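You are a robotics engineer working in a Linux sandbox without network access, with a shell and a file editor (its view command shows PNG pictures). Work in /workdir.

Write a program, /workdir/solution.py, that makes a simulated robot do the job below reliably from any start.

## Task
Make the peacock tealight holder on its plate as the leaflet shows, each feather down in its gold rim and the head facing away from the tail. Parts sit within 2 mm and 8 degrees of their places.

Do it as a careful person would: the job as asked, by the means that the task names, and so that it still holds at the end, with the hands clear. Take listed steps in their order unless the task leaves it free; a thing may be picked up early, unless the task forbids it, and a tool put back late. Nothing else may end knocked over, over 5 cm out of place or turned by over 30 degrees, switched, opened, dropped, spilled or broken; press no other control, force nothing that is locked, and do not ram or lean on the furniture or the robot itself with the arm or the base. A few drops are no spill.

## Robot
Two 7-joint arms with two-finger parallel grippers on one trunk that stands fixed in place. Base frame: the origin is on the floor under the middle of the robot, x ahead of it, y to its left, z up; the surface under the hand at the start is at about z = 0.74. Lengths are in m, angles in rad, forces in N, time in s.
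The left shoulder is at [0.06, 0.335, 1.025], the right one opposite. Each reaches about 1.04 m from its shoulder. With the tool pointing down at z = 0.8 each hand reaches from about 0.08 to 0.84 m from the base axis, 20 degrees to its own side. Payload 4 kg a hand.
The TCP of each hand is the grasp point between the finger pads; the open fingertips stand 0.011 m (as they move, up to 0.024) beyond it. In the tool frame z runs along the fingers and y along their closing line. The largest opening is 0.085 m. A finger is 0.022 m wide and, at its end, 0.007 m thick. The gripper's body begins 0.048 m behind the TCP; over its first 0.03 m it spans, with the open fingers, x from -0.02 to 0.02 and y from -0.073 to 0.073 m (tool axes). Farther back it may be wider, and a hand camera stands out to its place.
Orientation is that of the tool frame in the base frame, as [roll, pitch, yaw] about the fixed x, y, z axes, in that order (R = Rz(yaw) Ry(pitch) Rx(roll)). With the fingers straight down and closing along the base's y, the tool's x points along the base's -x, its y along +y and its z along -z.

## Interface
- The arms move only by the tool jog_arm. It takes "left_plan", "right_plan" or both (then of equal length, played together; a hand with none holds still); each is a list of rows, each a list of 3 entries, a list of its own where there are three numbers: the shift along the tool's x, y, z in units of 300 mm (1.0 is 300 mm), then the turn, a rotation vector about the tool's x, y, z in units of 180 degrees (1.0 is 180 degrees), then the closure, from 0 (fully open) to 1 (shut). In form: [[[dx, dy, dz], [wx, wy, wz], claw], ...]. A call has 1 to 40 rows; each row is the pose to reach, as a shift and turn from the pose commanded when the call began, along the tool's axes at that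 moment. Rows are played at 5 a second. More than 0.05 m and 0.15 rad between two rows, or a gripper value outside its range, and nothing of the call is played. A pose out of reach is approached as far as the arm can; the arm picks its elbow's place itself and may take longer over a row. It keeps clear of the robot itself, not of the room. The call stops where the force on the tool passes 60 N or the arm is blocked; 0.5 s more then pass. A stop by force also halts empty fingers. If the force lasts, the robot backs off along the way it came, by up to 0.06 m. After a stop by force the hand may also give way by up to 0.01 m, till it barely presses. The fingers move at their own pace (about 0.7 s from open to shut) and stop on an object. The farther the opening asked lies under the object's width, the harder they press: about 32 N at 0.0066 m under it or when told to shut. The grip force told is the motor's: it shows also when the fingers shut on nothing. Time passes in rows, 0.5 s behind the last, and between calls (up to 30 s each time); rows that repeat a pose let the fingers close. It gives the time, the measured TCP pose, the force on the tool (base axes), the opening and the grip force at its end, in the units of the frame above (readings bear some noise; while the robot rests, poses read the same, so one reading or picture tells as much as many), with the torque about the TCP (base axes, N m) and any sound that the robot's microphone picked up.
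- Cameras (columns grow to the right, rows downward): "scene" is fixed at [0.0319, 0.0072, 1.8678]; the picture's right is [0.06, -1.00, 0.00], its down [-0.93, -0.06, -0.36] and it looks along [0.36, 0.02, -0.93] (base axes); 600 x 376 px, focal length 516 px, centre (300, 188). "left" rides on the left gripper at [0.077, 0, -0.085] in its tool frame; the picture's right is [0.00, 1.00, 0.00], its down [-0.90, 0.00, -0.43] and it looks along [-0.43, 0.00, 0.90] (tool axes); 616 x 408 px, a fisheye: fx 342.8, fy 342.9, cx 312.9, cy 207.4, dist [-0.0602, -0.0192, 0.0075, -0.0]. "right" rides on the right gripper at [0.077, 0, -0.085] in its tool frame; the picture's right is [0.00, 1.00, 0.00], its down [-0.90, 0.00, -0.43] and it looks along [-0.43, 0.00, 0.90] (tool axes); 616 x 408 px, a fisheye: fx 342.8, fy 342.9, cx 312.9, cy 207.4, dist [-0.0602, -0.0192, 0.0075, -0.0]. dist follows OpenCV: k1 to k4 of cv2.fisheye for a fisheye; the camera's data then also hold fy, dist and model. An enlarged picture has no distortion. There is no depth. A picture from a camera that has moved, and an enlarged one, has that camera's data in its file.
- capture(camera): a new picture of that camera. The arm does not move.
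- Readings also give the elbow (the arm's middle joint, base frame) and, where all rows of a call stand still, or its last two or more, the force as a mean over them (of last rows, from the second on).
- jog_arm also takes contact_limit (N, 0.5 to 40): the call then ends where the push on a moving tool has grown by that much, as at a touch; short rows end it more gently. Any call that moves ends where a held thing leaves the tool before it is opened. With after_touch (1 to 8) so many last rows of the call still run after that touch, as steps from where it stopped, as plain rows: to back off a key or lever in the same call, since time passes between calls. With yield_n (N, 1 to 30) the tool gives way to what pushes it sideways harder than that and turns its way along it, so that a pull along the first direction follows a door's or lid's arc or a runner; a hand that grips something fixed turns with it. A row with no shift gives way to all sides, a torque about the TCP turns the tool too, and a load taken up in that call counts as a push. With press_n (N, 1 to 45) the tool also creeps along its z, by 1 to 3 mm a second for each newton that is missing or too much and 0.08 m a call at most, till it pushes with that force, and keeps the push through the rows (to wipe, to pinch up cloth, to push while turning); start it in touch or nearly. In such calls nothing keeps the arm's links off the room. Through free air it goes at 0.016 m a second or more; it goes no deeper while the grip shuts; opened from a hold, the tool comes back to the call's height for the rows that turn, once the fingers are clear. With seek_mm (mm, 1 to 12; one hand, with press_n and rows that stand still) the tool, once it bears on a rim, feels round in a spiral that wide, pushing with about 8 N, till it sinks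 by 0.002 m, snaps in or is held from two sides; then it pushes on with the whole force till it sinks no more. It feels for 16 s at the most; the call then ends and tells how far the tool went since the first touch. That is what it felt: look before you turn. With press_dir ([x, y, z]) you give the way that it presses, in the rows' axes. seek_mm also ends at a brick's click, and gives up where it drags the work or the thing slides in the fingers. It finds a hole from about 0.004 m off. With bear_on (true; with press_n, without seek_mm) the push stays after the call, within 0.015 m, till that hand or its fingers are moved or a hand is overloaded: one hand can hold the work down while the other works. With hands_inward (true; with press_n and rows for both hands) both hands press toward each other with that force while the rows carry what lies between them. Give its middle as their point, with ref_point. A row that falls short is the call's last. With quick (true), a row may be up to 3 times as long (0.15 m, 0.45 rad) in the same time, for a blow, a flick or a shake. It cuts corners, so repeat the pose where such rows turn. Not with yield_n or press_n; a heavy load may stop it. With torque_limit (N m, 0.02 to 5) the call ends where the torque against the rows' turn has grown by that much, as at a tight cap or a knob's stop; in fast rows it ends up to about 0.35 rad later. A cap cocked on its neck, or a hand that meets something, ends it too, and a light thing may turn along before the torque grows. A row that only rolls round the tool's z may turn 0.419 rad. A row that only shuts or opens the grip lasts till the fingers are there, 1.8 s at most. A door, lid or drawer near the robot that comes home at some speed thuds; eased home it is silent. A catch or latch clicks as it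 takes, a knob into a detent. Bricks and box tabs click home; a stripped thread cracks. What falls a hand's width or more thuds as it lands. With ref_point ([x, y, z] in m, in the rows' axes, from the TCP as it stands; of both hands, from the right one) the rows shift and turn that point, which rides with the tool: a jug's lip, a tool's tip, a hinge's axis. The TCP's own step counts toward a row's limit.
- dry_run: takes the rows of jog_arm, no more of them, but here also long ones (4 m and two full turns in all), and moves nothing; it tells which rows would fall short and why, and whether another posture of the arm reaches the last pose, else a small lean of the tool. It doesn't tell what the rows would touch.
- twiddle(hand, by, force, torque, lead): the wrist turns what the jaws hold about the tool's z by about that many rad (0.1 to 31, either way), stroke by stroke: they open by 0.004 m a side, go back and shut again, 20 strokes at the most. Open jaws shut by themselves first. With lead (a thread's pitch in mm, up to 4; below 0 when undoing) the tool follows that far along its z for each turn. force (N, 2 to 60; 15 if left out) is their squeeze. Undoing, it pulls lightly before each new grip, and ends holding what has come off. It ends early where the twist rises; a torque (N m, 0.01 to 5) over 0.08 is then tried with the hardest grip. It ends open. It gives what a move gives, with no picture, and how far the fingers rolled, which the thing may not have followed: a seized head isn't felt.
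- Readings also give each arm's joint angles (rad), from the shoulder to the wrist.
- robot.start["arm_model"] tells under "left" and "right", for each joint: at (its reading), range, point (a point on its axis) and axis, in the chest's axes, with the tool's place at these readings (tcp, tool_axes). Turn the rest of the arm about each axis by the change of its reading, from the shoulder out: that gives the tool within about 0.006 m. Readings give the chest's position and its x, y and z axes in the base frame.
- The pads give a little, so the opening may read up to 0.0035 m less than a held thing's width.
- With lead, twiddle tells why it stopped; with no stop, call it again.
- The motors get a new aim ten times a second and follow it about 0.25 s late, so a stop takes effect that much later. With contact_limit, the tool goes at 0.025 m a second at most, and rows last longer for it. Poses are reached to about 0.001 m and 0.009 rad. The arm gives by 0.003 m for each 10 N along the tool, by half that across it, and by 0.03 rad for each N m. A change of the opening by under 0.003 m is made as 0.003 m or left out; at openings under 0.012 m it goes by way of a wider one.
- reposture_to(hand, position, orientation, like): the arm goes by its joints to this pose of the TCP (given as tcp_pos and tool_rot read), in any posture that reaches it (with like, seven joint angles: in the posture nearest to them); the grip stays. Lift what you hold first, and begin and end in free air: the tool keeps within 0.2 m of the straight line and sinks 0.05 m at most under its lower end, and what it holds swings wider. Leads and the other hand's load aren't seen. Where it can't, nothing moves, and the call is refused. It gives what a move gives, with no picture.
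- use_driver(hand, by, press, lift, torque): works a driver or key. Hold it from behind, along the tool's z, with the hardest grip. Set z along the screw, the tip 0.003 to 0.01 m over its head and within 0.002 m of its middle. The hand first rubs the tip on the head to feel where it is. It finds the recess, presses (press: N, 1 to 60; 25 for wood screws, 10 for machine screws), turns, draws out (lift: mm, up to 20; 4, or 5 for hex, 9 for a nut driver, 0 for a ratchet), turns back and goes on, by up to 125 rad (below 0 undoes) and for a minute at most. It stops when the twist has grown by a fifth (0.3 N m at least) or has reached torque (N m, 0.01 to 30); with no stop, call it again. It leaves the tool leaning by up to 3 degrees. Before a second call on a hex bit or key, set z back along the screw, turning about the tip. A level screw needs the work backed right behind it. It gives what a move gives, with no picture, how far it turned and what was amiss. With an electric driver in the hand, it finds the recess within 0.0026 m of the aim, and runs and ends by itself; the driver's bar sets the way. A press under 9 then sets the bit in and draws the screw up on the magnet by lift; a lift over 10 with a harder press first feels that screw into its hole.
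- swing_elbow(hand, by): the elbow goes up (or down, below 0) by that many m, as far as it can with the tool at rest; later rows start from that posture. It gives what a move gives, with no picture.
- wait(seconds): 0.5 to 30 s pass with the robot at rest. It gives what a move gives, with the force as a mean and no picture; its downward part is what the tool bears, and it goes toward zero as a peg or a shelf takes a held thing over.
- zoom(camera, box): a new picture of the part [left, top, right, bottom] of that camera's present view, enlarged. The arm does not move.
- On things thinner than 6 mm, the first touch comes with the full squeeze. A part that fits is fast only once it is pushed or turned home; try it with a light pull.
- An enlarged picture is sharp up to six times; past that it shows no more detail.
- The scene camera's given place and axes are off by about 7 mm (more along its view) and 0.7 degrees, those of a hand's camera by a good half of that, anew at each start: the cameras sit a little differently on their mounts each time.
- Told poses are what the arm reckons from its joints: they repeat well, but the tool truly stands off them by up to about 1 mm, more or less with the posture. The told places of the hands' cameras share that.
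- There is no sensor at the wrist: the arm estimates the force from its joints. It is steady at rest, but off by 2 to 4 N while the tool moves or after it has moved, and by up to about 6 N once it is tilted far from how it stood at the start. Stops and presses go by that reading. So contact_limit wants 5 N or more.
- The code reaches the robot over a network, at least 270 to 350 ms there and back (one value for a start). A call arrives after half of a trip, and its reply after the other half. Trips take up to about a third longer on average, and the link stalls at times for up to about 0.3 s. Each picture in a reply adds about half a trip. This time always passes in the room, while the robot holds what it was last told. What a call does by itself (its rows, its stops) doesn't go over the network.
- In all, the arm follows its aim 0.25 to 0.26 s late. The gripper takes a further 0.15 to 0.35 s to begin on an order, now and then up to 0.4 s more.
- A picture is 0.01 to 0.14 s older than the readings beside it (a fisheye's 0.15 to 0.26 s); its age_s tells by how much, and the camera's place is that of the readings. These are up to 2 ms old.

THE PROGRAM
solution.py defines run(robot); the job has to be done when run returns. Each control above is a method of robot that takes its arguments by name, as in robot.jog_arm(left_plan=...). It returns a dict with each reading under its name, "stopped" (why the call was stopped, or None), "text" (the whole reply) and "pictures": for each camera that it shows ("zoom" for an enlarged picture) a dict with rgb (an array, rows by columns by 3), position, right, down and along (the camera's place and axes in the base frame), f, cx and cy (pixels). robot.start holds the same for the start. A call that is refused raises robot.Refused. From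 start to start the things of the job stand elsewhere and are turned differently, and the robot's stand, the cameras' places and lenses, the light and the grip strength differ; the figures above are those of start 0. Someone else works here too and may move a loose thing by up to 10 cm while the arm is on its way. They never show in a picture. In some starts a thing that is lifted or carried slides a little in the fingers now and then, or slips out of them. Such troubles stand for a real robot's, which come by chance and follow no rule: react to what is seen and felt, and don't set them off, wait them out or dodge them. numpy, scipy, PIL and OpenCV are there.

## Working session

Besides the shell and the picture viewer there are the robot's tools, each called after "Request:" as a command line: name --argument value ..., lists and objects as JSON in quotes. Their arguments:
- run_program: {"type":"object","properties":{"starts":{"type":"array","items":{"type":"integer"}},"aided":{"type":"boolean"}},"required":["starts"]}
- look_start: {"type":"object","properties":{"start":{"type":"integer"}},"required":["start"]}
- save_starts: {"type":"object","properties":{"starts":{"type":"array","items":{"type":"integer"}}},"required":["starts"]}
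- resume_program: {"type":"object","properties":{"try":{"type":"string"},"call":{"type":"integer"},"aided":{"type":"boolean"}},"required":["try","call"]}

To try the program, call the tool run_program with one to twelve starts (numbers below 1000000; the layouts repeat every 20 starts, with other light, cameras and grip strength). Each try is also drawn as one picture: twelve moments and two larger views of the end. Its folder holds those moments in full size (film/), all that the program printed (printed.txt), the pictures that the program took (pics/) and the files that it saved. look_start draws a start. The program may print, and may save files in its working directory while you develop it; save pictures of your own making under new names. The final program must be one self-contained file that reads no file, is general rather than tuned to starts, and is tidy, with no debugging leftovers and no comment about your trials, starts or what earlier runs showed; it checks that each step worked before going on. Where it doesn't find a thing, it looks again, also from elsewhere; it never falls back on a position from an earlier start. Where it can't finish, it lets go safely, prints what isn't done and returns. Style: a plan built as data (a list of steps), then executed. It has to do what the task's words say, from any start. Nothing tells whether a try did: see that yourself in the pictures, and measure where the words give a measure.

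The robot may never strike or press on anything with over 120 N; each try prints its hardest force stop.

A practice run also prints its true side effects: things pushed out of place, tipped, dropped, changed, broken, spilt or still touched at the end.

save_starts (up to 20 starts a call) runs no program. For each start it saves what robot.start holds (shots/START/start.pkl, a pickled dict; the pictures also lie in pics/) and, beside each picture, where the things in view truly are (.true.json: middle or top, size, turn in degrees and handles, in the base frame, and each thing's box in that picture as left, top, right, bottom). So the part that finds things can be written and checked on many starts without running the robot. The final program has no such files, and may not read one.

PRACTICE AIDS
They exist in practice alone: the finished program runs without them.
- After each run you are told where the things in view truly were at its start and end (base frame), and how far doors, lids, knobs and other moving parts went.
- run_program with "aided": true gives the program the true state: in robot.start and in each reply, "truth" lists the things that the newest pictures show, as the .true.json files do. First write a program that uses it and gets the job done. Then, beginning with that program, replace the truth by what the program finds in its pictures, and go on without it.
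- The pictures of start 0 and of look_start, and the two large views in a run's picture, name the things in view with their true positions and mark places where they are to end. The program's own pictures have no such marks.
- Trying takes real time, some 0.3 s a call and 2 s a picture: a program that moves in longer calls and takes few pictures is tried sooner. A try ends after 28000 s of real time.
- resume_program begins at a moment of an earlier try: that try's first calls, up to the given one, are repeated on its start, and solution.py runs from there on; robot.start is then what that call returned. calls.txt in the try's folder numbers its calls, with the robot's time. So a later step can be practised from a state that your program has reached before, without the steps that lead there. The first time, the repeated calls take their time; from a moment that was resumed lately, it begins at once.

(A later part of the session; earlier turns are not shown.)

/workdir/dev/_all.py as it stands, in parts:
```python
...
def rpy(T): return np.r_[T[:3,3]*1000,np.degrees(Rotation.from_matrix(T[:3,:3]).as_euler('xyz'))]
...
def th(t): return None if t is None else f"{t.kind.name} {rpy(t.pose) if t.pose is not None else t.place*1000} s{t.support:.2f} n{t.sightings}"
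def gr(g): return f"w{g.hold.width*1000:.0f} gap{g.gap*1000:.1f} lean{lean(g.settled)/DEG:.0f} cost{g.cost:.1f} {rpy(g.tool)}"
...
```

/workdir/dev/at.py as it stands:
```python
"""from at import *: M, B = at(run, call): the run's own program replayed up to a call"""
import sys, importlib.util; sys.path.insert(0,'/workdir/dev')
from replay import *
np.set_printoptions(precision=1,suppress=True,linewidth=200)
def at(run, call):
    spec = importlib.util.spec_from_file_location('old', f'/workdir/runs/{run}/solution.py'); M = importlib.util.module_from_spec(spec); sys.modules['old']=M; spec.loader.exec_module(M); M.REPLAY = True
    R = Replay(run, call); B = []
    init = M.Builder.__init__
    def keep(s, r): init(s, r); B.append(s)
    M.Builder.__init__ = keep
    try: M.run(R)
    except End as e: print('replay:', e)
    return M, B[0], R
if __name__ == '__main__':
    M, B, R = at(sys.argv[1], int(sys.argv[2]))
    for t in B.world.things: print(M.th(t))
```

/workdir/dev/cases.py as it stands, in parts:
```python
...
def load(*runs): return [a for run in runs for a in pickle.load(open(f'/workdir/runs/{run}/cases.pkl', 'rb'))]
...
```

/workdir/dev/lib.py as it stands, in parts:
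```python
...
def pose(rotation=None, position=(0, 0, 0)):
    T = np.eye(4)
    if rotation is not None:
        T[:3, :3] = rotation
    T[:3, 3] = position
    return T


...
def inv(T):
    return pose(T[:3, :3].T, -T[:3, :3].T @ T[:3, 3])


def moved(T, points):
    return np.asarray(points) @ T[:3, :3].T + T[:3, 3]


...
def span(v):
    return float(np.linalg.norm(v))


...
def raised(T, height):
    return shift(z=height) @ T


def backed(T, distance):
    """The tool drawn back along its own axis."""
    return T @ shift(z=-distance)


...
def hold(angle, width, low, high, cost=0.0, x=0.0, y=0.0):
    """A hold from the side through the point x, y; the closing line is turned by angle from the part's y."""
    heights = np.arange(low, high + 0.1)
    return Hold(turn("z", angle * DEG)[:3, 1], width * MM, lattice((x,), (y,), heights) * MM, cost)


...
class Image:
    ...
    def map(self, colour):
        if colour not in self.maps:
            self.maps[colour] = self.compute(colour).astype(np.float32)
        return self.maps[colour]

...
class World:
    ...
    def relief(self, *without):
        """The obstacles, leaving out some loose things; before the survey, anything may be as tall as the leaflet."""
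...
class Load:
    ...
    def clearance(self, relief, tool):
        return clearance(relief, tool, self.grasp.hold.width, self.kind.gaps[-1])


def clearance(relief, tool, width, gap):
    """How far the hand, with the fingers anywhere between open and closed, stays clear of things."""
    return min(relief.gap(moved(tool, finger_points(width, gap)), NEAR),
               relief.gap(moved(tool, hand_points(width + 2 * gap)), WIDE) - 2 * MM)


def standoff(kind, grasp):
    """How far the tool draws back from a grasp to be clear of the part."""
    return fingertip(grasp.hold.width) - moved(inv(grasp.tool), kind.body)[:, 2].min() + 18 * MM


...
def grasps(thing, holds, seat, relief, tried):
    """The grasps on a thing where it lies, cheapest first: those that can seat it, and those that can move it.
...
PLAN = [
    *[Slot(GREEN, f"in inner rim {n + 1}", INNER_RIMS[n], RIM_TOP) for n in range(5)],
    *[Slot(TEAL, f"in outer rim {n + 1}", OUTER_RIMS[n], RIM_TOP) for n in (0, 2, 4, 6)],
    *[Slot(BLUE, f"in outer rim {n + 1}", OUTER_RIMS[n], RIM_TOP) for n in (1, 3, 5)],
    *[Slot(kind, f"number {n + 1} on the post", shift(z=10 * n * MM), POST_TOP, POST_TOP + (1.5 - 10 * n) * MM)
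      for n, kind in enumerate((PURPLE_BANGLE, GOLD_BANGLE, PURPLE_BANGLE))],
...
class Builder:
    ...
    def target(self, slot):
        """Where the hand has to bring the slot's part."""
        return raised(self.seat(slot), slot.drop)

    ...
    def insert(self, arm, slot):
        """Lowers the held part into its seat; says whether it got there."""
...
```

Request:
run_program --starts '[170,171,173,176,178,179]' --aided true

```text
start 170: the program ran to its end; ended at 1350 s after 691 calls; force stops 0; side effects: none; picture: runs/038_start170/film.png
truly, at the start (base frame, m): peacock plate middle [0.513, -0.025, 0.772], turned -90.0 degrees; purple silk bangle middle [0.361, -0.282, 0.756], turned -96.0 degrees; gold silk bangle middle [0.363, -0.375, 0.752], turned -40.0 degrees; purple silk bangle middle [0.507, -0.289, 0.756], turned 93.0 degrees; candle cup middle [0.481, -0.211, 0.761], turned 101.0 degrees; tealight middle [0.621, -0.204, 0.759], turned 98.0 degrees; peacock head middle [0.524, -0.387, 0.78], turned 64.0 degrees; large teal feather middle [0.737, 0.218, 0.746], turned -124.0 degrees; large blue feather middle [0.619, 0.222, 0.757], turned 79.0 degrees; large teal feather middle [0.458, 0.25, 0.757], turned 148.0 degrees; large blue feather middle [0.484, 0.143, 0.757], turned 20.0 degrees; large teal feather middle [0.471, 0.331, 0.753], turned 97.0 degrees; large blue feather middle [0.571, 0.337, 0.749], turned 18.0 degrees; large teal feather middle [0.352, 0.131, 0.757], turned -135.0 degrees; small green feather middle [0.353, 0.067, 0.757], turned -137.0 degrees; small green feather middle [0.351, 0.314, 0.757], turned 39.0 degrees
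truly, at the end (base frame, m): peacock plate middle [0.512, -0.025, 0.772], turned -90.0 degrees; purple silk bangle middle [0.495, -0.025, 0.788], turned -97.0 degrees; gold silk bangle middle [0.494, -0.024, 0.778], turned -42.0 degrees; purple silk bangle middle [0.494, -0.024, 0.768], turned 94.0 degrees; candle cup middle [0.495, -0.025, 0.794], turned 101.0 degrees; tealight middle [0.495, -0.025, 0.806], turned 98.0 degrees; peacock head middle [0.429, -0.024, 0.803], turned -90.0 degrees; large teal feather middle [0.58, 0.024, 0.769], turned 30.0 degrees; large blue feather middle [0.592, -0.025, 0.769], turned 0.0 degrees; large teal feather middle [0.495, -0.123, 0.769], turned -90.0 degrees; large blue feather middle [0.543, -0.11, 0.769], turned -60.0 degrees; large teal feather middle [0.495, 0.073, 0.769], turned 90.0 degrees; large blue feather middle [0.543, 0.06, 0.769], turned 60.0 degrees; large teal feather middle [0.58, -0.074, 0.769], turned -30.0 degrees; small green feather middle [0.51, -0.085, 0.769], turned -76.0 degrees; small green feather middle [0.544, 0.014, 0.769], turned 38.0 degrees
large teal feather in outer rim 5: the large teal feather has moved in the fingers
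The peacock tealight holder is finished.
calls 691 sim 1350 cpu 82 real 1021

start 171: the program ran to its end; ended at 1477 s after 772 calls; force stops 0; side effects: none; picture: runs/038_start171/film.png
truly, at the start (base frame, m): peacock plate middle [0.463, -0.075, 0.772], turned -90.0 degrees; purple silk bangle middle [0.296, -0.069, 0.756], turned -109.0 degrees; gold silk bangle middle [0.364, -0.428, 0.754], turned -79.0 degrees; purple silk bangle middle [0.459, -0.347, 0.756], turned 83.0 degrees; candle cup middle [0.329, -0.347, 0.761], turned -160.0 degrees; tealight middle [0.599, -0.338, 0.756], turned 34.0 degrees; peacock head middle [0.581, -0.469, 0.75], turned -147.0 degrees; large teal feather middle [0.556, 0.179, 0.757], turned 69.0 degrees; large blue feather middle [0.641, 0.191, 0.746], turned -124.0 degrees; large teal feather middle [0.494, 0.25, 0.757], turned 117.0 degrees; large blue feather middle [0.451, 0.105, 0.757], turned 85.0 degrees; large teal feather middle [0.37, 0.196, 0.757], turned 117.0 degrees; large blue feather middle [0.442, 0.315, 0.746], turned 141.0 degrees; large teal feather middle [0.286, 0.065, 0.752], turned -154.0 degrees; small green feather middle [0.452, 0.174, 0.757], turned 143.0 degrees; small green feather middle [0.272, 0.223, 0.746], turned -101.0 degrees
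truly, at the end (base frame, m): peacock plate middle [0.46, -0.075, 0.772], turned -88.0 degrees; purple silk bangle middle [0.443, -0.074, 0.768], turned -104.0 degrees; gold silk bangle middle [0.444, -0.075, 0.778], turned -76.0 degrees; purple silk bangle middle [0.444, -0.075, 0.788], turned 85.0 degrees; candle cup middle [0.444, -0.075, 0.794], turned -158.0 degrees; tealight middle [0.443, -0.075, 0.806], turned 73.0 degrees; peacock head middle [0.377, -0.077, 0.803], turned -87.0 degrees; large teal feather middle [0.446, -0.173, 0.769], turned -88.0 degrees; large blue feather middle [0.541, -0.073, 0.769], turned 2.0 degrees; large teal feather middle [0.44, 0.023, 0.769], turned 92.0 degrees; large blue feather middle [0.494, -0.158, 0.769], turned -59.0 degrees; large teal feather middle [0.526, -0.024, 0.769], turned 31.0 degrees; large blue feather middle [0.489, 0.011, 0.769], turned 62.0 degrees; large teal feather middle [0.529, -0.122, 0.769], turned -28.0 degrees; small green feather middle [0.493, -0.112, 0.769], turned -36.0 degrees; small green feather middle [0.456, -0.014, 0.769], turned 78.0 degrees
peacock head in its socket: the peacock head is no longer where it was
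The peacock tealight holder is finished.
calls 772 sim 1476 cpu 97 real 1151

start 173: the program ran to its end; ended at 1240 s after 686 calls; force stops 0; side effects: none; picture: runs/038_start173/film.png
truly, at the start (base frame, m): peacock plate middle [0.463, -0.075, 0.772], turned -90.0 degrees; purple silk bangle middle [0.291, -0.199, 0.754], turned -72.0 degrees; gold silk bangle middle [0.318, -0.382, 0.756], turned 158.0 degrees; purple silk bangle middle [0.452, -0.417, 0.756], turned -49.0 degrees; candle cup middle [0.598, -0.432, 0.757], turned 85.0 degrees; tealight middle [0.573, -0.244, 0.759], turned -96.0 degrees; peacock head middle [0.544, -0.385, 0.791], turned 174.0 degrees; large teal feather middle [0.601, 0.175, 0.753], turned -178.0 degrees; large blue feather middle [0.54, 0.097, 0.757], turned -27.0 degrees; large teal feather middle [0.483, 0.288, 0.751], turned 79.0 degrees; large blue feather middle [0.456, 0.087, 0.757], turned -149.0 degrees; large teal feather middle [0.392, 0.323, 0.746], turned 163.0 degrees; large blue feather middle [0.533, 0.281, 0.753], turned -122.0 degrees; large teal feather middle [0.33, 0.096, 0.757], turned -103.0 degrees; small green feather middle [0.385, 0.155, 0.757], turned 48.0 degrees; small green feather middle [0.406, 0.101, 0.757], turned 23.0 degrees
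truly, at the end (base frame, m): peacock plate middle [0.463, -0.075, 0.772], turned -90.0 degrees; purple silk bangle middle [0.445, -0.074, 0.768], turned -73.0 degrees; gold silk bangle middle [0.444, -0.076, 0.778], turned 158.0 degrees; purple silk bangle middle [0.445, -0.075, 0.788], turned 11.0 degrees; candle cup middle [0.445, -0.075, 0.794], turned 120.0 degrees; tealight middle [0.445, -0.075, 0.806], turned -81.0 degrees; peacock head middle [0.379, -0.075, 0.803], turned -90.0 degrees; large teal feather middle [0.445, -0.173, 0.769], turned -90.0 degrees; large blue feather middle [0.494, -0.16, 0.769], turned -60.0 degrees; large teal feather middle [0.53, -0.026, 0.769], turned 30.0 degrees; large blue feather middle [0.543, -0.075, 0.769], turned -1.0 degrees; large teal feather middle [0.445, 0.022, 0.769], turned 90.0 degrees; large blue feather middle [0.494, 0.009, 0.769], turned 59.0 degrees; large teal feather middle [0.53, -0.124, 0.769], turned -32.0 degrees; small green feather middle [0.494, -0.037, 0.769], turned 37.0 degrees; small green feather middle [0.508, -0.075, 0.769], turned 0.0 degrees
small green feather in inner rim 1: the small green feather has moved in the fingers
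peacock head in its socket: the peacock head is no longer where it was
peacock head in its socket: the peacock head is no longer where it was
peacock head in its socket: the peacock head is no longer where it was
peacock head in its socket: the peacock head has moved in the fingers
The peacock tealight holder is finished.
calls 686 sim 1239 cpu 89 real 1003

start 176: the program ran to its end; ended at 1062 s after 535 calls; force stops 0; side effects: none; picture: runs/038_start176/film.png
truly, at the start (base frame, m): peacock plate middle [0.579, -0.177, 0.772], turned 94.0 degrees; purple silk bangle middle [0.396, -0.375, 0.756], turned 129.0 degrees; gold silk bangle middle [0.456, -0.494, 0.756], turned 49.0 degrees; purple silk bangle middle [0.577, -0.567, 0.745], turned 29.0 degrees; candle cup middle [0.545, -0.37, 0.761], turned -90.0 degrees; tealight middle [0.656, -0.407, 0.759], turned 25.0 degrees; peacock head middle [0.593, -0.471, 0.791], turned 107.0 degrees; large teal feather middle [0.644, 0.004, 0.757], turned -17.0 degrees; large blue feather middle [0.787, 0.058, 0.746], turned 56.0 degrees; large teal feather middle [0.592, 0.227, 0.746], turned 9.0 degrees; large blue feather middle [0.417, -0.089, 0.757], turned 7.0 degrees; large teal feather middle [0.639, 0.199, 0.746], turned 155.0 degrees; large blue feather middle [0.536, 0.127, 0.757], turned -153.0 degrees; large teal feather middle [0.462, 0.059, 0.757], turned -92.0 degrees; small green feather middle [0.415, -0.048, 0.757], turned -169.0 degrees; small green feather middle [0.419, -0.17, 0.757], turned 126.0 degrees
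truly, at the end (base frame, m): peacock plate middle [0.579, -0.177, 0.772], turned 94.0 degrees; purple silk bangle middle [0.396, -0.375, 0.756], turned 129.0 degrees; gold silk bangle middle [0.456, -0.494, 0.756], turned 49.0 degrees; purple silk bangle middle [0.577, -0.567, 0.745], turned 29.0 degrees; candle cup middle [0.545, -0.37, 0.761], turned -90.0 degrees; tealight middle [0.656, -0.407, 0.759], turned 25.0 degrees; peacock head middle [0.593, -0.471, 0.791], turned 107.0 degrees; large teal feather middle [0.59, -0.078, 0.769], turned 94.0 degrees; large blue feather middle [0.787, 0.058, 0.746], turned 56.0 degrees; large teal feather middle [0.603, -0.273, 0.769], turned -87.0 degrees; large blue feather middle [0.542, -0.094, 0.769], turned 124.0 degrees; large teal feather middle [0.515, -0.231, 0.769], turned -146.0 degrees; large blue feather middle [0.498, -0.182, 0.769], turned -175.0 degrees; large teal feather middle [0.508, -0.132, 0.769], turned 154.0 degrees; small green feather middle [0.578, -0.116, 0.769], turned 108.0 degrees; small green feather middle [0.545, -0.141, 0.769], turned 146.0 degrees
large blue feather in outer rim 6: no grasp was found for the large blue feather
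large blue feather in outer rim 6: no grasp was found for the large blue feather
large blue feather in outer rim 6: no grasp was found for the large blue feather
large blue feather in outer rim 6: no grasp was found for the large blue feather
large blue feather in outer rim 6: no grasp was found for the large blue feather
large blue feather in outer rim 6: no grasp was found for the large blue feather
large blue feather in outer rim 6: no grasp was found for the large blue feather
large blue feather in outer rim 6: no grasp was found for the large blue feather
large blue feather in outer rim 6: no grasp was found for the large blue feather
large blue feather in outer rim 6: no grasp was found for the large blue feather
large blue feather in outer rim 6: no grasp was found for the large blue feather
large blue feather in outer rim 6: no grasp was found for the large blue feather
large blue feather in outer rim 6: no grasp was found for the large blue feather
large blue feather in outer rim 6: no grasp was found for the large blue feather
large blue feather in outer rim 6: no grasp was found for the large blue feather
large blue feather in outer rim 6: no grasp was found for the large blue feather
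Not done: large blue feather in outer rim 6; purple bangle number 1 on the post; gold bangle number 2 on the post; purple bangle number 3 on the post; candle cup in the post; tealight in the cup; peacock head in its socket
calls 535 sim 1061 cpu 125 real 863

start 178: the program ran to its end; ended at 1482 s after 772 calls; force stops 0; side effects: none; picture: runs/038_start178/film.png
truly, at the start (base frame, m): peacock plate middle [0.463, -0.075, 0.772], turned -90.0 degrees; purple silk bangle middle [0.288, -0.217, 0.753], turned -174.0 degrees; gold silk bangle middle [0.397, -0.26, 0.756], turned 4.0 degrees; purple silk bangle middle [0.488, -0.381, 0.756], turned 175.0 degrees; candle cup middle [0.29, -0.042, 0.759], turned 143.0 degrees; tealight middle [0.515, -0.247, 0.759], turned 13.0 degrees; peacock head middle [0.455, -0.458, 0.78], turned -112.0 degrees; large teal feather middle [0.603, 0.202, 0.752], turned 14.0 degrees; large blue feather middle [0.536, 0.084, 0.757], turned -73.0 degrees; large teal feather middle [0.501, 0.321, 0.746], turned -157.0 degrees; large blue feather middle [0.452, 0.084, 0.757], turned 38.0 degrees; large teal feather middle [0.364, 0.245, 0.757], turned 29.0 degrees; large blue feather middle [0.547, 0.233, 0.757], turned -98.0 degrees; large teal feather middle [0.286, 0.065, 0.752], turned 133.0 degrees; small green feather middle [0.345, 0.168, 0.757], turned -3.0 degrees; small green feather middle [0.463, 0.178, 0.757], turned 44.0 degrees
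truly, at the end (base frame, m): peacock plate middle [0.463, -0.074, 0.772], turned -90.0 degrees; purple silk bangle middle [0.445, -0.075, 0.768], turned -28.0 degrees; gold silk bangle middle [0.445, -0.074, 0.778], turned 4.0 degrees; purple silk bangle middle [0.445, -0.075, 0.788], turned 177.0 degrees; candle cup middle [0.445, -0.074, 0.794], turned 147.0 degrees; tealight middle [0.445, -0.073, 0.806], turned 12.0 degrees; peacock head middle [0.379, -0.074, 0.803], turned -90.0 degrees; large teal feather middle [0.445, -0.173, 0.769], turned -91.0 degrees; large blue feather middle [0.494, -0.159, 0.769], turned -62.0 degrees; large teal feather middle [0.445, 0.024, 0.769], turned 90.0 degrees; large blue feather middle [0.543, -0.075, 0.769], turned 0.0 degrees; large teal feather middle [0.53, -0.025, 0.769], turned 30.0 degrees; large blue feather middle [0.494, 0.01, 0.769], turned 60.0 degrees; large teal feather middle [0.53, -0.124, 0.769], turned -29.0 degrees; small green feather middle [0.494, -0.113, 0.769], turned -39.0 degrees; small green feather middle [0.507, -0.075, 0.769], turned 0.0 degrees
peacock head in its socket: the peacock head is no longer where it was
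peacock head in its socket: the peacock head is no longer where it was
The peacock tealight holder is finished.
calls 772 sim 1482 cpu 93 real 1125

start 179: the program ran to its end; ended at 1144 s after 615 calls; force stops 0; side effects: none; picture: runs/038_start179/film.png
truly, at the start (base frame, m): peacock plate middle [0.513, -0.125, 0.772], turned -90.0 degrees; purple silk bangle middle [0.395, -0.315, 0.756], turned -90.0 degrees; gold silk bangle middle [0.363, -0.406, 0.756], turned 171.0 degrees; purple silk bangle middle [0.474, -0.495, 0.751], turned 164.0 degrees; candle cup middle [0.51, -0.317, 0.761], turned 109.0 degrees; tealight middle [0.6, -0.331, 0.759], turned 108.0 degrees; peacock head middle [0.56, -0.448, 0.791], turned -14.0 degrees; large teal feather middle [0.726, 0.099, 0.746], turned -33.0 degrees; large blue feather middle [0.608, 0.076, 0.757], turned 43.0 degrees; large teal feather middle [0.533, 0.238, 0.749], turned -18.0 degrees; large blue feather middle [0.361, 0.206, 0.757], turned -172.0 degrees; large teal feather middle [0.458, 0.234, 0.75], turned -157.0 degrees; large blue feather middle [0.502, 0.172, 0.757], turned -152.0 degrees; large teal feather middle [0.424, 0.087, 0.757], turned -90.0 degrees; small green feather middle [0.536, 0.041, 0.757], turned -141.0 degrees; small green feather middle [0.377, -0.223, 0.757], turned -32.0 degrees
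truly, at the end (base frame, m): peacock plate middle [0.512, -0.125, 0.772], turned -90.0 degrees; purple silk bangle middle [0.496, -0.126, 0.768], turned -89.0 degrees; gold silk bangle middle [0.496, -0.126, 0.778], turned 169.0 degrees; purple silk bangle middle [0.495, -0.125, 0.788], turned 165.0 degrees; candle cup middle [0.496, -0.125, 0.794], turned 109.0 degrees; tealight middle [0.495, -0.125, 0.806], turned 107.0 degrees; peacock head middle [0.429, -0.125, 0.803], turned -92.0 degrees; large teal feather middle [0.58, -0.175, 0.769], turned -30.0 degrees; large blue feather middle [0.544, -0.209, 0.769], turned -60.0 degrees; large teal feather middle [0.58, -0.077, 0.769], turned 29.0 degrees; large blue feather middle [0.544, -0.04, 0.769], turned 60.0 degrees; large teal feather middle [0.495, -0.027, 0.769], turned 90.0 degrees; large blue feather middle [0.593, -0.125, 0.769], turned 0.0 degrees; large teal feather middle [0.495, -0.223, 0.769], turned -90.0 degrees; small green feather middle [0.557, -0.125, 0.769], turned 0.0 degrees; small green feather middle [0.51, -0.185, 0.769], turned -76.0 degrees
peacock head in its socket: the peacock head is no longer where it was
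The peacock tealight holder is finished.
calls 615 sim 1144 cpu 78 real 904
```

```bash
cd /workdir/dev; grep -n "survey\|blue feather\|TROUBLE" ../runs/038_start176/trace.txt | cut -c1-250 | sed -n '1,4p;12,24p'; for r in 171 173 178 179; do echo == $r; grep -B4 -A1 "pick TROUBLE the peacock" ../runs/038_start$r/trace.txt | cut -c1-260; done
```

```text
1:[  21     66] survey plate [ 604. -168.  763.    0.    0. -172.] mat [ 545.4 -170.2  751.    -0.    -0.     0.2] leaflet [ 741.9 -197.9  740.     0.    -0.     2.3] grey [array([133., 128., 112.]), array([176., 167., 144.])]
7:      large blue feather [533.8 131.5 758. ] s0.80 n7
8:      large blue feather [424.8 -83.2 758. ] s0.80 n8
11:      large blue feather [784.9  64.  747. ] s0.80 n4
234:[ 458    893] examine right large blue feather [786.2  58.3 747. ] s0.80 n6 -> large blue feather [ 791.6   61.8  740.     0.     0.  -123.9] s0.89 n1 mid [788.4  57.1 745. ] TRUE large blue f [787.  58. 746.] yaw56 tilt0 
237:[ 458    893] drag TROUBLE no grasp was found for the large blue feather
238:[ 458    893] attempt TROUBLE no grasp was found for the large blue feather
239:[ 463    904] examine right large blue feather [ 791.6   61.8  740.     0.     0.  -123.9] s0.89 n1 -> large blue feather [ 791.2   61.7  740.    -0.     0.  -123.7] s0.85 n1 mid [788.1  57.  745. ] TRUE large blue f [787.  58. 746.] yaw56 tilt0 
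242:[ 463    904] drag TROUBLE no grasp was found for the large blue feather
243:[ 463    904] attempt TROUBLE no grasp was found for the large blue feather
244:[ 468    914] examine right large blue feather [ 791.2   61.7  740.    -0.     0.  -123.7] s0.85 n1 -> large blue feather [ 791.5   61.8  740.     0.     0.  -124.1] s0.99 n1 mid [788.3  57.1 745.6] TRUE large blue f [787.  58. 746.] yaw56 tilt0 
247:[ 468    914] drag TROUBLE no grasp was found for the large blue feather
248:[ 468    914] attempt TROUBLE no grasp was found for the large blue feather
249:[ 473    924] examine right large blue feather [ 791.5   61.8  740.     0.     0.  -124.1] s0.99 n1 -> large blue feather [ 791.6   61.7  740.     0.    -0.  -124.3] s0.98 n1 mid [788.4  57.  745.7] TRUE large blue f [787.  58. 746.] yaw56 tilt0 
252:[ 473    924] drag TROUBLE no grasp was found for the large blue feather
253:[ 473    924] attempt TROUBLE no grasp was found for the large blue feather
254:[ 478    935] examine right large blue feather [ 791.6   61.7  740.     0.    -0.  -124.3] s0.98 n1 -> large blue feather [ 791.5   61.9  740.     0.     0.  -124. ] s0.97 n1 mid [788.4  57.2 745. ] TRUE large blue f [787.  58. 746.] yaw56 tilt0 
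== 171
[ 686   1322] refind_plate [443.1 -75.3 763.5   0.   -0.    1.4] 
[ 687   1322] attempt ==== peacock head in its socket False (4.3s)
[ 694   1337] examine right peacock head [ 386.  -290.4  751.4    0.3   -0.1  -28.9] s0.80 n3 -> peacock head [ 385.6 -289.7  751.5    0.    -0.   -28.2] s0.59 n1 mid [ 388.3 -291.1  791. ] TRUE peacock head [ 390. -292.  791.] yaw62 tilt0 
[ 694   1337] choose_grasp right seat w22 gap9.0 lean0 cost-2.7 [  0.6   0.   44.  180.    0.  180. ] tool [ 386.1 -289.9  795.5  180.     0.   151.8] 
[ 697   1346] pick TROUBLE the peacock head is no longer where it was
[ 697   1346] attempt TROUBLE the peacock head is no longer where it was
== 173
[ 592   1076] inspect tealight in the cup: True [-0.1  0.1 -0.  -0.   0.   0.1] 0.97 0.60 0.45 0.59 0.59 0.59 TRUE tealight [ 0.8 -1.4  7.7] yaw-81 tilt0 
[ 592   1076] attempt ==== tealight in the cup True (3.6s)
[ 597   1083] examine right peacock head [ 541.1 -388.7  751.3    0.    -0.    82.9] s0.51 n4 -> peacock head [ 541.7 -388.9  751.3    0.    -0.    84.1] s0.70 n1 mid [ 542.1 -385.8  791.5] TRUE peacock head [ 544. -385.  791.] yaw174 tilt0 
[ 597   1083] choose_grasp right seat w22 gap9.0 lean0 cost-2.7 [  0.6   0.   44.  180.    0.  180. ] tool [ 541.8 -388.3  795.4  180.     0.   -95.9] 
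[ 600   1091] pick TROUBLE the peacock head is no longer where it was
[ 600   1091] attempt TROUBLE the peacock head is no longer where it was
[ 606   1098] examine right peacock head [ 541.7 -388.9  751.3    0.    -0.    84.1] s0.70 n1 -> peacock head [ 541.6 -388.5  751.3    0.    -0.    85.6] s0.54 n1 mid [ 541.8 -385.4  791.5] TRUE peacock head [ 544. -385.  791.] yaw174 tilt0 
[ 606   1098] choose_grasp right seat w22 gap9.0 lean0 cost-2.7 [  0.6   0.   44.  180.    0.  180. ] tool [ 541.6 -387.9  795.4  180.     0.   -94.4] 
[ 609   1105] pick TROUBLE the peacock head is no longer where it was
[ 609   1105] attempt TROUBLE the peacock head is no longer where it was
[ 615   1112] examine right peacock head [ 541.6 -388.5  751.3    0.    -0.    85.6] s0.54 n1 -> peacock head [ 540.4 -387.6  748.9    1.7   -0.7   83.8] s0.55 n1 mid [ 541.9 -385.1  789.4] TRUE peacock head [ 544. -385.  791.] yaw174 tilt0 
[ 615   1112] choose_grasp right seat w22 gap9.0 lean10 cost-1.1 [  4.1   0.   43.7 180.  -10.  180. ] tool [ 542.1 -384.1  792.7  178.3   -9.3  -95.9] 
[ 618   1118] pick TROUBLE the peacock head is no longer where it was
[ 618   1118] attempt TROUBLE the peacock head is no longer where it was
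== 178
[ 682   1314] inspect tealight in the cup: True [-0.6  1.1  0.  -0.   0.   5.3] 0.91 0.90 0.61 0.71 0.70 0.71 TRUE tealight [-0.9 -0.3  7.2] yaw12 tilt0 
[ 682   1314] attempt ==== tealight in the cup True (3.9s)
[ 687   1336] examine right peacock head [ 459.1 -458.5  740.8    0.     0.   158.9] s0.82 n2 -> peacock head [ 458.9 -458.8  740.8   -0.    -0.   156.5] s0.71 n1 mid [ 456.  -457.6  780.1] TRUE peacock head [ 455. -458.  780.] yaw-112 tilt0 
[ 687   1336] choose_grasp right seat w22 gap9.0 lean0 cost-2.7 [  0.6   0.   44.  180.    0.  180. ] tool [ 458.3 -458.6  784.8 -180.     0.   -23.5] 
[ 690   1349] pick TROUBLE the peacock head is no longer where it was
[ 690   1349] attempt TROUBLE the peacock head is no longer where it was
[ 696   1356] examine right peacock head [ 458.9 -458.8  740.8   -0.    -0.   156.5] s0.71 n1 -> peacock head [ 459.5 -459.2  740.8   -0.     0.   157.6] s0.65 n1 mid [ 456.7 -458.   780.8] TRUE peacock head [ 455. -458.  780.] yaw-112 tilt0 
[ 696   1356] choose_grasp right seat w22 gap9.0 lean0 cost-2.7 [  0.6   0.   44.  180.    0.  180. ] tool [ 459.  -459.   784.8 -180.    -0.   -22.4] 
[ 699   1363] pick TROUBLE the peacock head is no longer where it was
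[ 699   1363] attempt TROUBLE the peacock head is no longer where it was
== 179
[ 561   1044] inspect tealight in the cup: True [ -0.1   0.2   0.7   1.1   0.5 -27.1] 1.00 1.00 0.65 0.86 0.84 0.85 TRUE tealight [0.3 1.4 7.2] yaw107 tilt0 
[ 561   1044] attempt ==== tealight in the cup True (3.5s)
[ 566   1051] examine right peacock head [ 559.  -446.6  751.8   -0.    -0.    65.5] s0.54 n2 -> peacock head [ 559.3 -447.1  751.8   -0.    -0.    46.1] s0.50 n1 mid [ 561.5 -444.8  792.6] TRUE peacock head [ 560. -448.  791.] yaw-14 tilt0 
[ 566   1051] choose_grasp right seat w22 gap9.0 lean0 cost-2.7 [  0.6   0.   44.  180.    0.  180. ] tool [ 559.8 -446.6  795.8 -180.     0.  -133.9] 
[ 569   1058] pick TROUBLE the peacock head is no longer where it was
[ 569   1058] attempt TROUBLE the peacock head is no longer where it was
```

View /workdir/runs/038_start176/film.png

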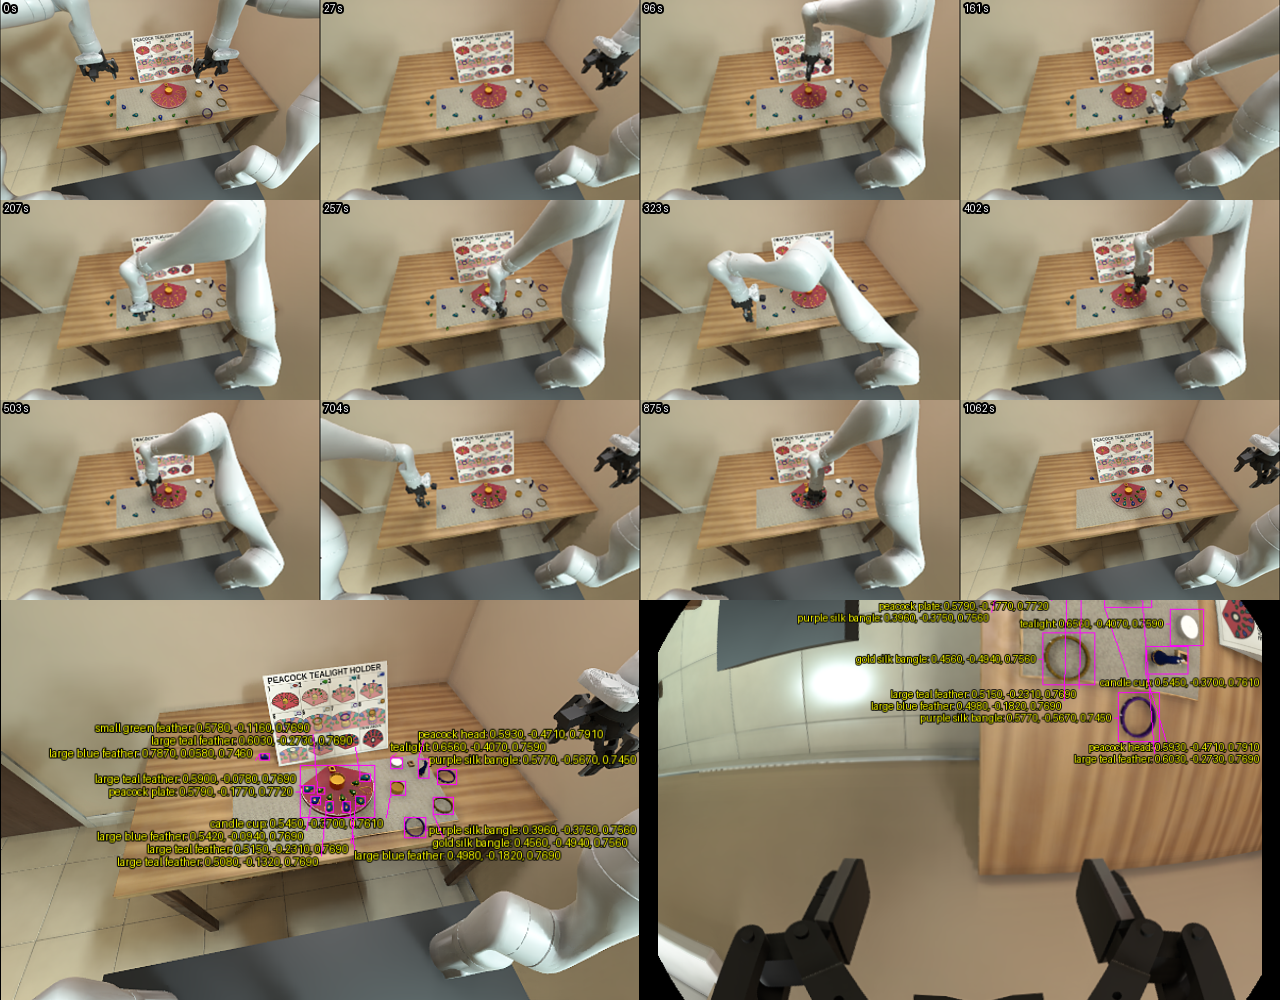

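```bash
cd /workdir/dev; cat > /tmp/a.py <<'EOF'
import sys, importlib.util, pickle; sys.path.insert(0,'/workdir/dev')
from at import *
M,B,R=at('038_start176',459)
t=[t for t in B.world.things if t.kind is M.BLUE and t.pose is not None][0]
print(M.th(t), M.rpy(B.world.leaflet), M.moved(M.inv(B.world.leaflet),t.place))
rel=B.world.relief(t); slot=M.PLAN[11]
s,m=M.grasps(t,t.kind.holds,B.target(slot),rel,[])
print(len(s),len(m))
from collections import Counter
C=Counter()
for g in m:
    tool,back=t.pose@g.tool,M.standoff(t.kind,g)
    cl=min(M.clearance(rel,M.backed(tool,p),g.hold.width,g.gap) for p in np.linspace(0,back,5))
    r=[all(map(a.chain.reaches,(tool,M.backed(tool,back),M.raised(tool,.03)))) for a in B.arms]
    C[(cl>0.0005,*r)]+=1
    if cl>0.0005 or any(r): print(M.gr(g),M.rpy(tool),round(cl*1000,1),r,[round(M.span(M.moved(tool,[0,0,-.31])-a.chain.shoulder),3) for a in B.arms]) if C[(cl>0.0005,*r)]<10 else 0
print(C)
for a in B.arms: print(a.chain.shoulder, a.chain.shunned)
EOF
python /tmp/a.py 2>&1 | tail -42 | cut -c1-200
```

```text
replay: end
large blue feather [ 791.6   61.8  740.     0.     0.  -123.9] s0.89 n1 [ 739.  -202.1  740.    -0.    -0.     2.5] [0.1 0.3 0. ]
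140 312
w24 gap3.5 lean10 cost-0.5 [  -3.9   -0.7   28.1 -180.    10.  -170. ] [793.2  65.4 768.1 180.   10.   66.1] 3.0 [False, False] [0.788, 0.883]
w24 gap3.5 lean10 cost0.1 [  -3.8   -1.3   28.1 -180.    10.  -161. ] [792.6  65.6 768.1 180.   10.   75.1] 3.0 [False, False] [0.779, 0.877]
w24 gap3.5 lean20 cost0.3 [ -5.    0.   28.1 180.   20.  180. ] [794.4  66.  768.1 180.   20.   56.1] 2.5 [False, False] [0.815, 0.935]
w24 gap3.5 lean20 cost0.9 [  -5.    -0.9   28.1 -180.    20.  -170. ] [793.6  66.4 768.1 180.   20.   66.1] 2.5 [False, False] [0.797, 0.926]
w24 gap3.5 lean20 cost1.5 [  -4.8   -1.6   28.1 -180.    20.  -161. ] [792.9  66.7 768.1 180.   20.   75.1] 2.5 [False, False] [0.779, 0.915]
w24 gap3.5 lean30 cost1.7 [ -6.3   0.   28.4 180.   30.  180. ] [795.1  67.  768.4 180.   30.   56.1] 3.1 [False, False] [0.834, 0.981]
w24 gap3.5 lean30 cost1.7 [ -6.3   0.   28.4 180.  -30.    0. ] [ 795.1   67.   768.4 -180.   -30.  -123.9] 3.1 [False, False] [0.834, 0.981]
w24 gap3.5 lean30 cost1.7 [  6.3   0.   28.4 180.  -30.  180. ] [788.1  56.6 768.4 180.  -30.   56.1] -148.5 [False, True] [0.761, 0.697]
w24 gap3.5 lean30 cost1.7 [  6.3   0.   28.4 180.   30.    0. ] [ 788.1   56.6  768.4 -180.    30.  -123.9] -148.5 [False, True] [0.761, 0.697]
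w24 gap3.5 lean30 cost2.4 [ -6.2   1.1  28.4 180.   30.  170. ] [ 795.9   66.3  768.4 -180.    30.    46.1] 3.1 [False, False] [0.858, 0.99]
w24 gap3.5 lean30 cost2.4 [ -6.2   1.1  28.4 180.  -30.  -10. ] [ 795.9   66.3  768.4  180.   -30.  -133.9] 3.1 [False, False] [0.858, 0.99]
w24 gap3.5 lean30 cost2.4 [   6.2    1.1   28.4 -180.   -30.  -170. ] [789.   56.1 768.4 180.  -30.   66.1] -168.5 [False, True] [0.789, 0.715]
w24 gap3.5 lean30 cost2.4 [  6.2   1.1  28.4 180.   30.   10. ] [ 789.    56.1  768.4 -180.    30.  -113.9] -168.5 [False, True] [0.789, 0.715]
w24 gap3.5 lean40 cost2.4 [ 10.1   0.   26.9 180.  -40.  180. ] [785.9  53.4 766.9 180.  -40.   56.1] -153.9 [False, True] [0.761, 0.658]
w24 gap3.5 lean40 cost2.4 [ 10.1   0.   26.9 180.   40.    0. ] [ 785.9   53.4  766.9 -180.    40.  -123.9] -153.9 [False, True] [0.761, 0.658]
w24 gap3.5 lean30 cost2.4 [  6.2  -1.1  28.4 180.  -30.  170. ] [ 787.2   57.3  768.4 -180.   -30.    46.1] -141.0 [False, True] [0.733, 0.683]
w24 gap3.5 lean30 cost2.4 [  6.2  -1.1  28.4 180.   30.  -10. ] [ 787.2   57.3  768.4  180.    30.  -133.9] -141.0 [False, True] [0.733, 0.683]
w24 gap3.5 lean30 cost3.0 [  5.9  -2.   28.4 180.  -30.  161. ] [ 786.6   58.   768.4 -180.   -30.    37.1] -143.5 [True, True] [0.708, 0.676]
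w24 gap3.5 lean30 cost3.0 [  5.9  -2.   28.4 180.   30.  -19. ] [ 786.6   58.   768.4  180.    30.  -142.9] -143.5 [True, True] [0.708, 0.676]
w24 gap3.5 lean40 cost3.0 [  10.     1.8   26.9 -180.   -40.  -170. ] [787.5  52.5 766.9 180.  -40.   66.1] -163.6 [False, True] [0.797, 0.682]
w24 gap3.5 lean40 cost3.0 [ 10.   -1.8  26.9 180.  -40.  170. ] [ 784.5   54.5  766.9 -180.   -40.    46.1] -144.3 [True, True] [0.725, 0.639]
w24 gap3.5 lean40 cost3.0 [ 10.   -1.8  26.9 180.   40.  -10. ] [ 784.5   54.5  766.9  180.    40.  -133.9] -144.3 [True, True] [0.725, 0.639]
w24 gap3.5 lean40 cost3.6 [  9.6  -3.3  26.9 180.  -40.  161. ] [ 783.5   55.7  766.9 -180.   -40.    37.1] -134.3 [True, True] [0.693, 0.629]
w24 gap3.5 lean40 cost3.6 [  9.6  -3.3  26.9 180.   40.  -19. ] [ 783.5   55.7  766.9  180.    40.  -142.9] -134.3 [True, True] [0.693, 0.629]
w35 gap3.5 lean20 cost5.3 [   5.7   -4.7   27.2 -180.    20.   -90. ] [784.5  59.7 767.2 180.   20.  146.1] -44.8 [True, False] [0.674, 0.785]
w35 gap3.5 lean20 cost5.3 [  5.7  -4.7  27.2 180.  -20.   90. ] [ 784.5   59.7  767.2 -180.   -20.   -33.9] -81.7 [True, False] [0.674, 0.785]
w24 gap2.0 lean30 cost6.0 [  5.9  -2.   28.4 180.  -30.  161. ] [ 786.6   58.   768.4 -180.   -30.    37.1] -131.2 [True, True] [0.708, 0.676]
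w24 gap2.0 lean30 cost6.0 [  5.9  -2.   28.4 180.   30.  -19. ] [ 786.6   58.   768.4  180.    30.  -142.9] -131.2 [True, True] [0.708, 0.676]
w24 gap2.0 lean40 cost6.0 [ 10.   -1.8  26.9 180.  -40.  170. ] [ 784.5   54.5  766.9 -180.   -40.    46.1] -134.1 [True, True] [0.725, 0.639]
w35 gap3.5 lean30 cost6.7 [   5.7   -5.8   27.6 -180.    30.   -90. ] [783.6  60.3 767.6 180.   30.  146.1] -43.2 [True, False] [0.625, 0.768]
w35 gap3.5 lean30 cost6.7 [  5.7  -5.8  27.6 180.  -30.   90. ] [ 783.6   60.3  767.6 -180.   -30.   -33.9] -43.2 [True, False] [0.625, 0.768]
w24 gap3.5 lean50 cost6.8 [ 13.   -4.5  24.8 180.  -50.  161. ] [ 780.6   53.5  764.8 -180.   -50.    37.1] -126.3 [True, False] [0.684, 0.591]
w24 gap3.5 lean50 cost6.8 [ 13.   -4.5  24.8 180.   50.  -19. ] [ 780.6   53.5  764.8  180.    50.  -142.9] -126.3 [True, False] [0.684, 0.591]
w35 gap3.5 lean40 cost7.4 [  5.7  -9.6  26.2 180.   40.  -90. ] [780.5  62.4 766.2 180.   40.  146.1] -24.0 [True, False] [0.579, 0.755]
w35 gap3.5 lean40 cost7.4 [  5.7  -9.6  26.2 180.  -40.   90. ] [ 780.5   62.4  766.2 -180.   -40.   -33.9] -24.0 [True, False] [0.579, 0.755]
w35 gap2.0 lean20 cost8.3 [   5.7   -4.7   27.2 -180.    20.   -90. ] [784.5  59.7 767.2 180.   20.  146.1] -45.1 [True, False] [0.674, 0.785]
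Counter({(np.False_, False, False): 162, (np.True_, False, False): 66, (np.False_, False, True): 48, (np.False_, True, False): 20, (np.False_, True, True): 16})
[0.1 0.3 1. ] []
[ 0.1 -0.3  1. ] []
```

```bash
cd /workdir/dev; ls -t | head -50 | tr '\n' ' '; cat ../src/55_route.py; sed -n 1,93p ../src/10_geometry.py | grep -n "^def \|^[A-Z]" ; python - <<'EOF'
import json,glob,numpy as np
for s in sorted(glob.glob('/workdir/shots/*'),key=lambda s:int(s.split('/')[-1])):
    f=glob.glob(s+'/pics/*scene.true.json') or glob.glob(s+'/**/*scene*.true.json',recursive=True)
    if not f: continue
    d=json.load(open(f[0])); d=d['things'] if isinstance(d,dict) else d
    far=[(t['name'][:12],t['centre']) for t in d if min(np.hypot(t['centre'][0]-.06,t['centre'][1]-y) for y in (.335,-.335))>0.70]
    if far: print(s.split('/')[-1],far)
EOF
```

```text
lib.py w10.py drop.py e.py w5.py _all.py w9.py w8.py x_match.py w7.py w6.py cases.py short.py trace.py w4.py w3.py w2.py w1.py q7.py q6.py e4.py q5.py tr.sh q4.py e3.py e2.py q3.py q2.py at.py ed.py e1.py q1.py exp5.py x3.sh h1.py exp4.py ex.py n1.py s4.py t9.py tw.sh t8.py t7.py t6.py t5.py t4.py exp3.py t3.py t2.py t1.py # ---------------------------------------------------------------- ways through the air

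NEAR, WIDE, FAR = 1 * MM, 7 * MM, 18 * MM       # margins for the fingers, the rest of the hand, and travel
HEADROOM = 15 * MM


def legs(chain, start, goal, depth=0):
    """Splits a move by the joints till it keeps near the straight line; gives its stops and the poses passed."""
    count = int(np.abs(goal - start).max() / 0.04) + 5
    passed = np.array([chain.forward(joints)[0] for joints in np.linspace(start, goal, count)])
    ends = passed[[0, -1], :3, 3]
    strays = np.linalg.norm(passed[:, :3, 3] - np.linspace(*ends, count), axis=1).max() > 0.14
    if not strays and passed[:, 2, 3].min() > ends[:, 2].min() - 0.015:
        return [goal], passed
    middle = chain.converge((start + goal) / 2, pose(passed[count // 2, :3, :3], ends.mean(0)))
    if depth > 2 or middle is None or not chain.allows(middle, -0.03):
        return None
    halves = [legs(chain, start, middle, depth + 1), legs(chain, middle, goal, depth + 1)]
    return None if None in halves else (halves[0][0] + halves[1][0], np.concatenate([halves[0][1], halves[1][1]]))


def swept(poses, points):
    return np.einsum("nij,pj->npi", poses[:, :3, :3], points) + poses[:, None, :3, 3]


def exits(arm, T, joints, relief):
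    """Poses in free air that lie a straight glide from T, each with its distance and posture."""
    points, found = arm.extent(), []
    home = unit((arm.chain.shoulder - T[:3, 3]) * (1, 1, 0))
    least = min(relief.gap(moved(T, points), WIDE), 5 * MM) - 1 * MM
    room = min(arm.chain.room(joints), 0) - 0.025
    ways = np.roll(unit(np.array([UP, UP + home, UP + (1, 0, 0), UP - home, 0.3 * UP + home])), -arm.snags, 0)
    for distance in (0.0, 0.02, 0.045, 0.08, 0.13, 0.2, 0.29):
        for way in ways:
            glide = np.array([pose(None, way * part) @ T for part in np.linspace(0, distance, int(distance / 0.01) + 1)])
            if relief.gap(moved(glide[-1], points), FAR) < HEADROOM or relief.gap(swept(glide, points), WIDE).min() < least:
                continue
            posture = arm.chain.converge(joints, glide[-1]) if distance else joints
            if not distance or posture is not None and arm.chain.allows(posture, room) and np.abs(posture - joints).max() < 1.3:
                found.append((distance, glide[-1], posture))
                break
    return found


def route(arm, goal, relief):
    """The lowest clear way to a pose: a list of poses, each with its posture, or with None for a glide."""
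    posture = arm.chain.solve(goal)
    if posture is None:
        raise Trouble(f"a pose is out of the {arm.side} arm's reach")
    pairs = product(exits(arm, arm.aim, arm.joints, relief), exits(arm, goal, posture, relief))
    for (rise, start, first), (fall, end, last) in sorted(pairs, key=lambda pair: pair[0][0] + pair[1][0]):
        way = legs(arm.chain, first, last)
        if way and relief.gap(swept(way[1], arm.extent()), FAR).min() > HEADROOM - 5 * MM:
            hops = [(arm.chain.forward(joints)[0], joints) for joints in way[0][:-1]] + [(end, last)]
            return [(start, None)] * (rise > 0) + hops + [(goal, None)] * (fall > 0)
    raise Trouble(f"no clear way was found for the {arm.side} arm")


def swings(step):
    """Turns about the vertical, the smallest first."""
    return np.array(sorted(range(step - 180, 181, step), key=abs)) * DEG


def handiest(arm, options):
    """Of lists of poses, the first in reach without a long turn of the wrist, else the first in reach, else None."""
    fallback = None
    for poses in options:
        if all(map(arm.chain.reaches, poses)):
            if abs(arm.chain.solve(poses[0])[6] - arm.joints[6]) < 2.2:
                return poses
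            fallback = fallback or poses
    return fallback


def viewpoint(point, side, tilt, slant, distance):
    """The tool's pose from which its camera sees the point, slanting off the tool's axis toward its x and y."""
    rotation = (tool_down((0, 0, 0), side) @ turn("y", tilt))[:3, :3]
    return pose(rotation, point + rotation @ (distance * unit(np.r_[slant, -1.0]) - CAMERA[:3, 3]))


def viewpoints(arm, point, slants, distance, relief, side=None, tilts=(0.0, 0.3, -0.3, 0.6, -0.6)):
    """One clear pose for each slant, with the camera as near as may be to a side (or to where it is); else None."""
    points, wanted = arm.extent(), heading(arm.aim[:3, 0]) if side is None else side
    for tilt in tilts:
        options = ([viewpoint(point, wanted + swing, tilt, slant, distance) for slant in slants] for swing in swings(30))
        options = (poses for poses in options if all(relief.gap(moved(T, points), FAR) > HEADROOM for T in poses))
        poses = handiest(arm, options) if side is None else next(filter(None, (handiest(arm, [o]) for o in options)), None)
        if poses:
            return poses
    return None


3:def pose(rotation=None, position=(0, 0, 0)):
11:def shift(x=0.0, y=0.0, z=0.0):
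15:def spin(vector):
19:def turn(axis, angle):
23:def inv(T):
27:def moved(T, points):
31:def twist(six):
36:def untwist(T):
40:def unit(v):
44:def span(v):
48:def angle_between(a, b):
52:def rotation_onto(a, b):
57:def heading(v):
61:def raised(T, height):
65:def backed(T, distance):
70:def upright(T):
75:def lean(T):
80:def tool_down(position, camera_side):
85:def circle(radius, z=0.0, x=0.0, n=40):
90:def lattice(xs, ys, zs):
5 [('large blue f', [0.734, 0.101, 0.746])]
16 [('large blue f', [0.787, 0.058, 0.746])]
19 [('large teal f', [0.726, 0.099, 0.746])]
205 [('large blue f', [0.734, 0.101, 0.746])]
216 [('large blue f', [0.787, 0.058, 0.746])]
219 [('large teal f', [0.726, 0.099, 0.746])]
225 [('large blue f', [0.734, 0.101, 0.746])]
236 [('large blue f', [0.787, 0.058, 0.746])]
239 [('large teal f', [0.726, 0.099, 0.746])]
245 [('large blue f', [0.734, 0.101, 0.746])]
256 [('large blue f', [0.787, 0.058, 0.746])]
259 [('large teal f', [0.726, 0.099, 0.746])]
```

```bash
cd /workdir/runs; for r in $(ls -d *_start16 *_start36 *_start116); do echo $r; grep -A2 "examine.*large blue feather \[ *7[89]" $r/trace.txt 2>/dev/null | cut -c1-220 | head -4; done; cd ../dev; head -30 exp5.py; head -c 1200 sim.py 2>/dev/null; ls | tr '\n' ' '
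```

```text
007_start36
009_start116
020_start16
021_start16
023_start16
024_start16
026_start16
[ 435    848] examine right peacock head [785.   60.2 747.1] s0.80 n5 -> large blue feather [ 789.7   63.6  740.1   -0.     0.  -124. ] s0.99 n1 mid [786.6  58.9 744.6] TRUE large blue f [787.  58. 746.] yaw56 tilt0 
[ 435    848] choose_grasp left w24 gap3.5 lean0 cost7.1 [   0.9   -5.1   29.9 -168.     0.    10. ] tool [ 785.    65.7  770.  -168.     0.  -114. ] 
[ 445    877] pick opening 22.4 F 14.4 load [  0.2   0.   30.4 180.    0.   10. ] 


def topple(b, arm, t, lam, h, sigma, inner):
    w, kind = b.world, t.kind
    n = unit(t.pose[:3, 2] * (1, 1, 0)); ground = w.ground(t.place)
    face = moved(t.pose, (1 * MM, 0, 12.3 * MM)); face[2] = ground + h * MM
    W = 0.034 if inner else 0.003
    for side in (1, -1):
        y = side * n
        R = np.c_[np.cross(y, -UP), y, -UP]
        R = spin(np.cross(UP, -n) * lam * DEG) @ R
        edge = np.array([0, side * W / 2 if inner else -side * (W / 2 + 7.5 * MM), fingertip(W)])
        T = pose(R, face + n * 2.5 * MM - R @ edge)
        if arm.chain.reaches(T) and arm.chain.reaches(raised(T, 0.03)): break
    else: raise Trouble('no reach')
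    b.travel(arm, raised(T, 0.03)); arm.set_opening(W)
    arm.glide(T, pace=0.005, rest=1)
    arm.glide(shift(*(-n + UP * sigma) * 0.008) @ arm.aim, pace=0.002)
    arm.glide(shift(*-n * 0.008) @ arm.aim, pace=0.002)
    arm.glide(raised(arm.aim, 0.03), pace=0.01)
    t.place = t.place - n * 0.011; t.pose = None
VARIANTS = [(0, 13.5, 0, True), (0, 13.5, 0, False), (0, 11.5, 0, True), (0, 11.5, 0, False), (0, 10.5, 0.45, True), (20, 13.5, 0, True)]
def execute(b, plan):
    w = b.world; slot = plan[0]
    t = max([t for t in w.things if t.kind is GREEN], key=lambda t: (t.place[2] > 0.75, t.sightings))
    k = 0
    for n in range(60):
        try:
            r = b.examine(t)
            if r is None: t = min([q for q in w.things if q.kind is GREEN], key=lambda q: span(q.place - t.place)); continue
_all.py at.py ba.py base0.py cal.pkl cal0.pkl cases.py chk.py chk2.py collect.py dbg.py drop.py e.py e1.py e2.py e3.py e4.py e5.py e6.py ed.py ex.py exp1.py exp2.py exp3.py exp4.py exp5.py feathers.pkl fing.py geo.py geo2.py geo3.py groups.pkl h1.py head.pkl inhand.pkl lg.py lib.py mont.py n1.py off.py p1.py p2.py p3.py p4.py parts.pkl pg.py pg2.py pg3.py q1.py q2.py q3.py q4.py q5.py q6.py q7.py r1.py r2.py r3.py r4.py r5.py r6.py r7.py r8.py rec.py replay.py s1.py s2.py s3.pkl s3.py s4.py sheet.py short.py stats.py sv.py t1.py t10.py t11.py t12.py t13.py t14.py t15.py t16.py t17.py t18.py t19.py t2.py t20.py t21.py t22.py t23.py t24.py t25.py t26.py t27.py t28.py t29.py t3.py t30.py t31.py t32.py t33.py t34.py t35.py t36.py t37.py t38.py t39.py t4.py t5.py t6.py t7.py t8.py t9.py tr.sh trace.py tv.sh tw.sh v1.py v2.py w1.py w10.py w2.py w3.py w4.py w5.py w6.py w7.py w8.py w9.py x3.sh x_match.py 
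```

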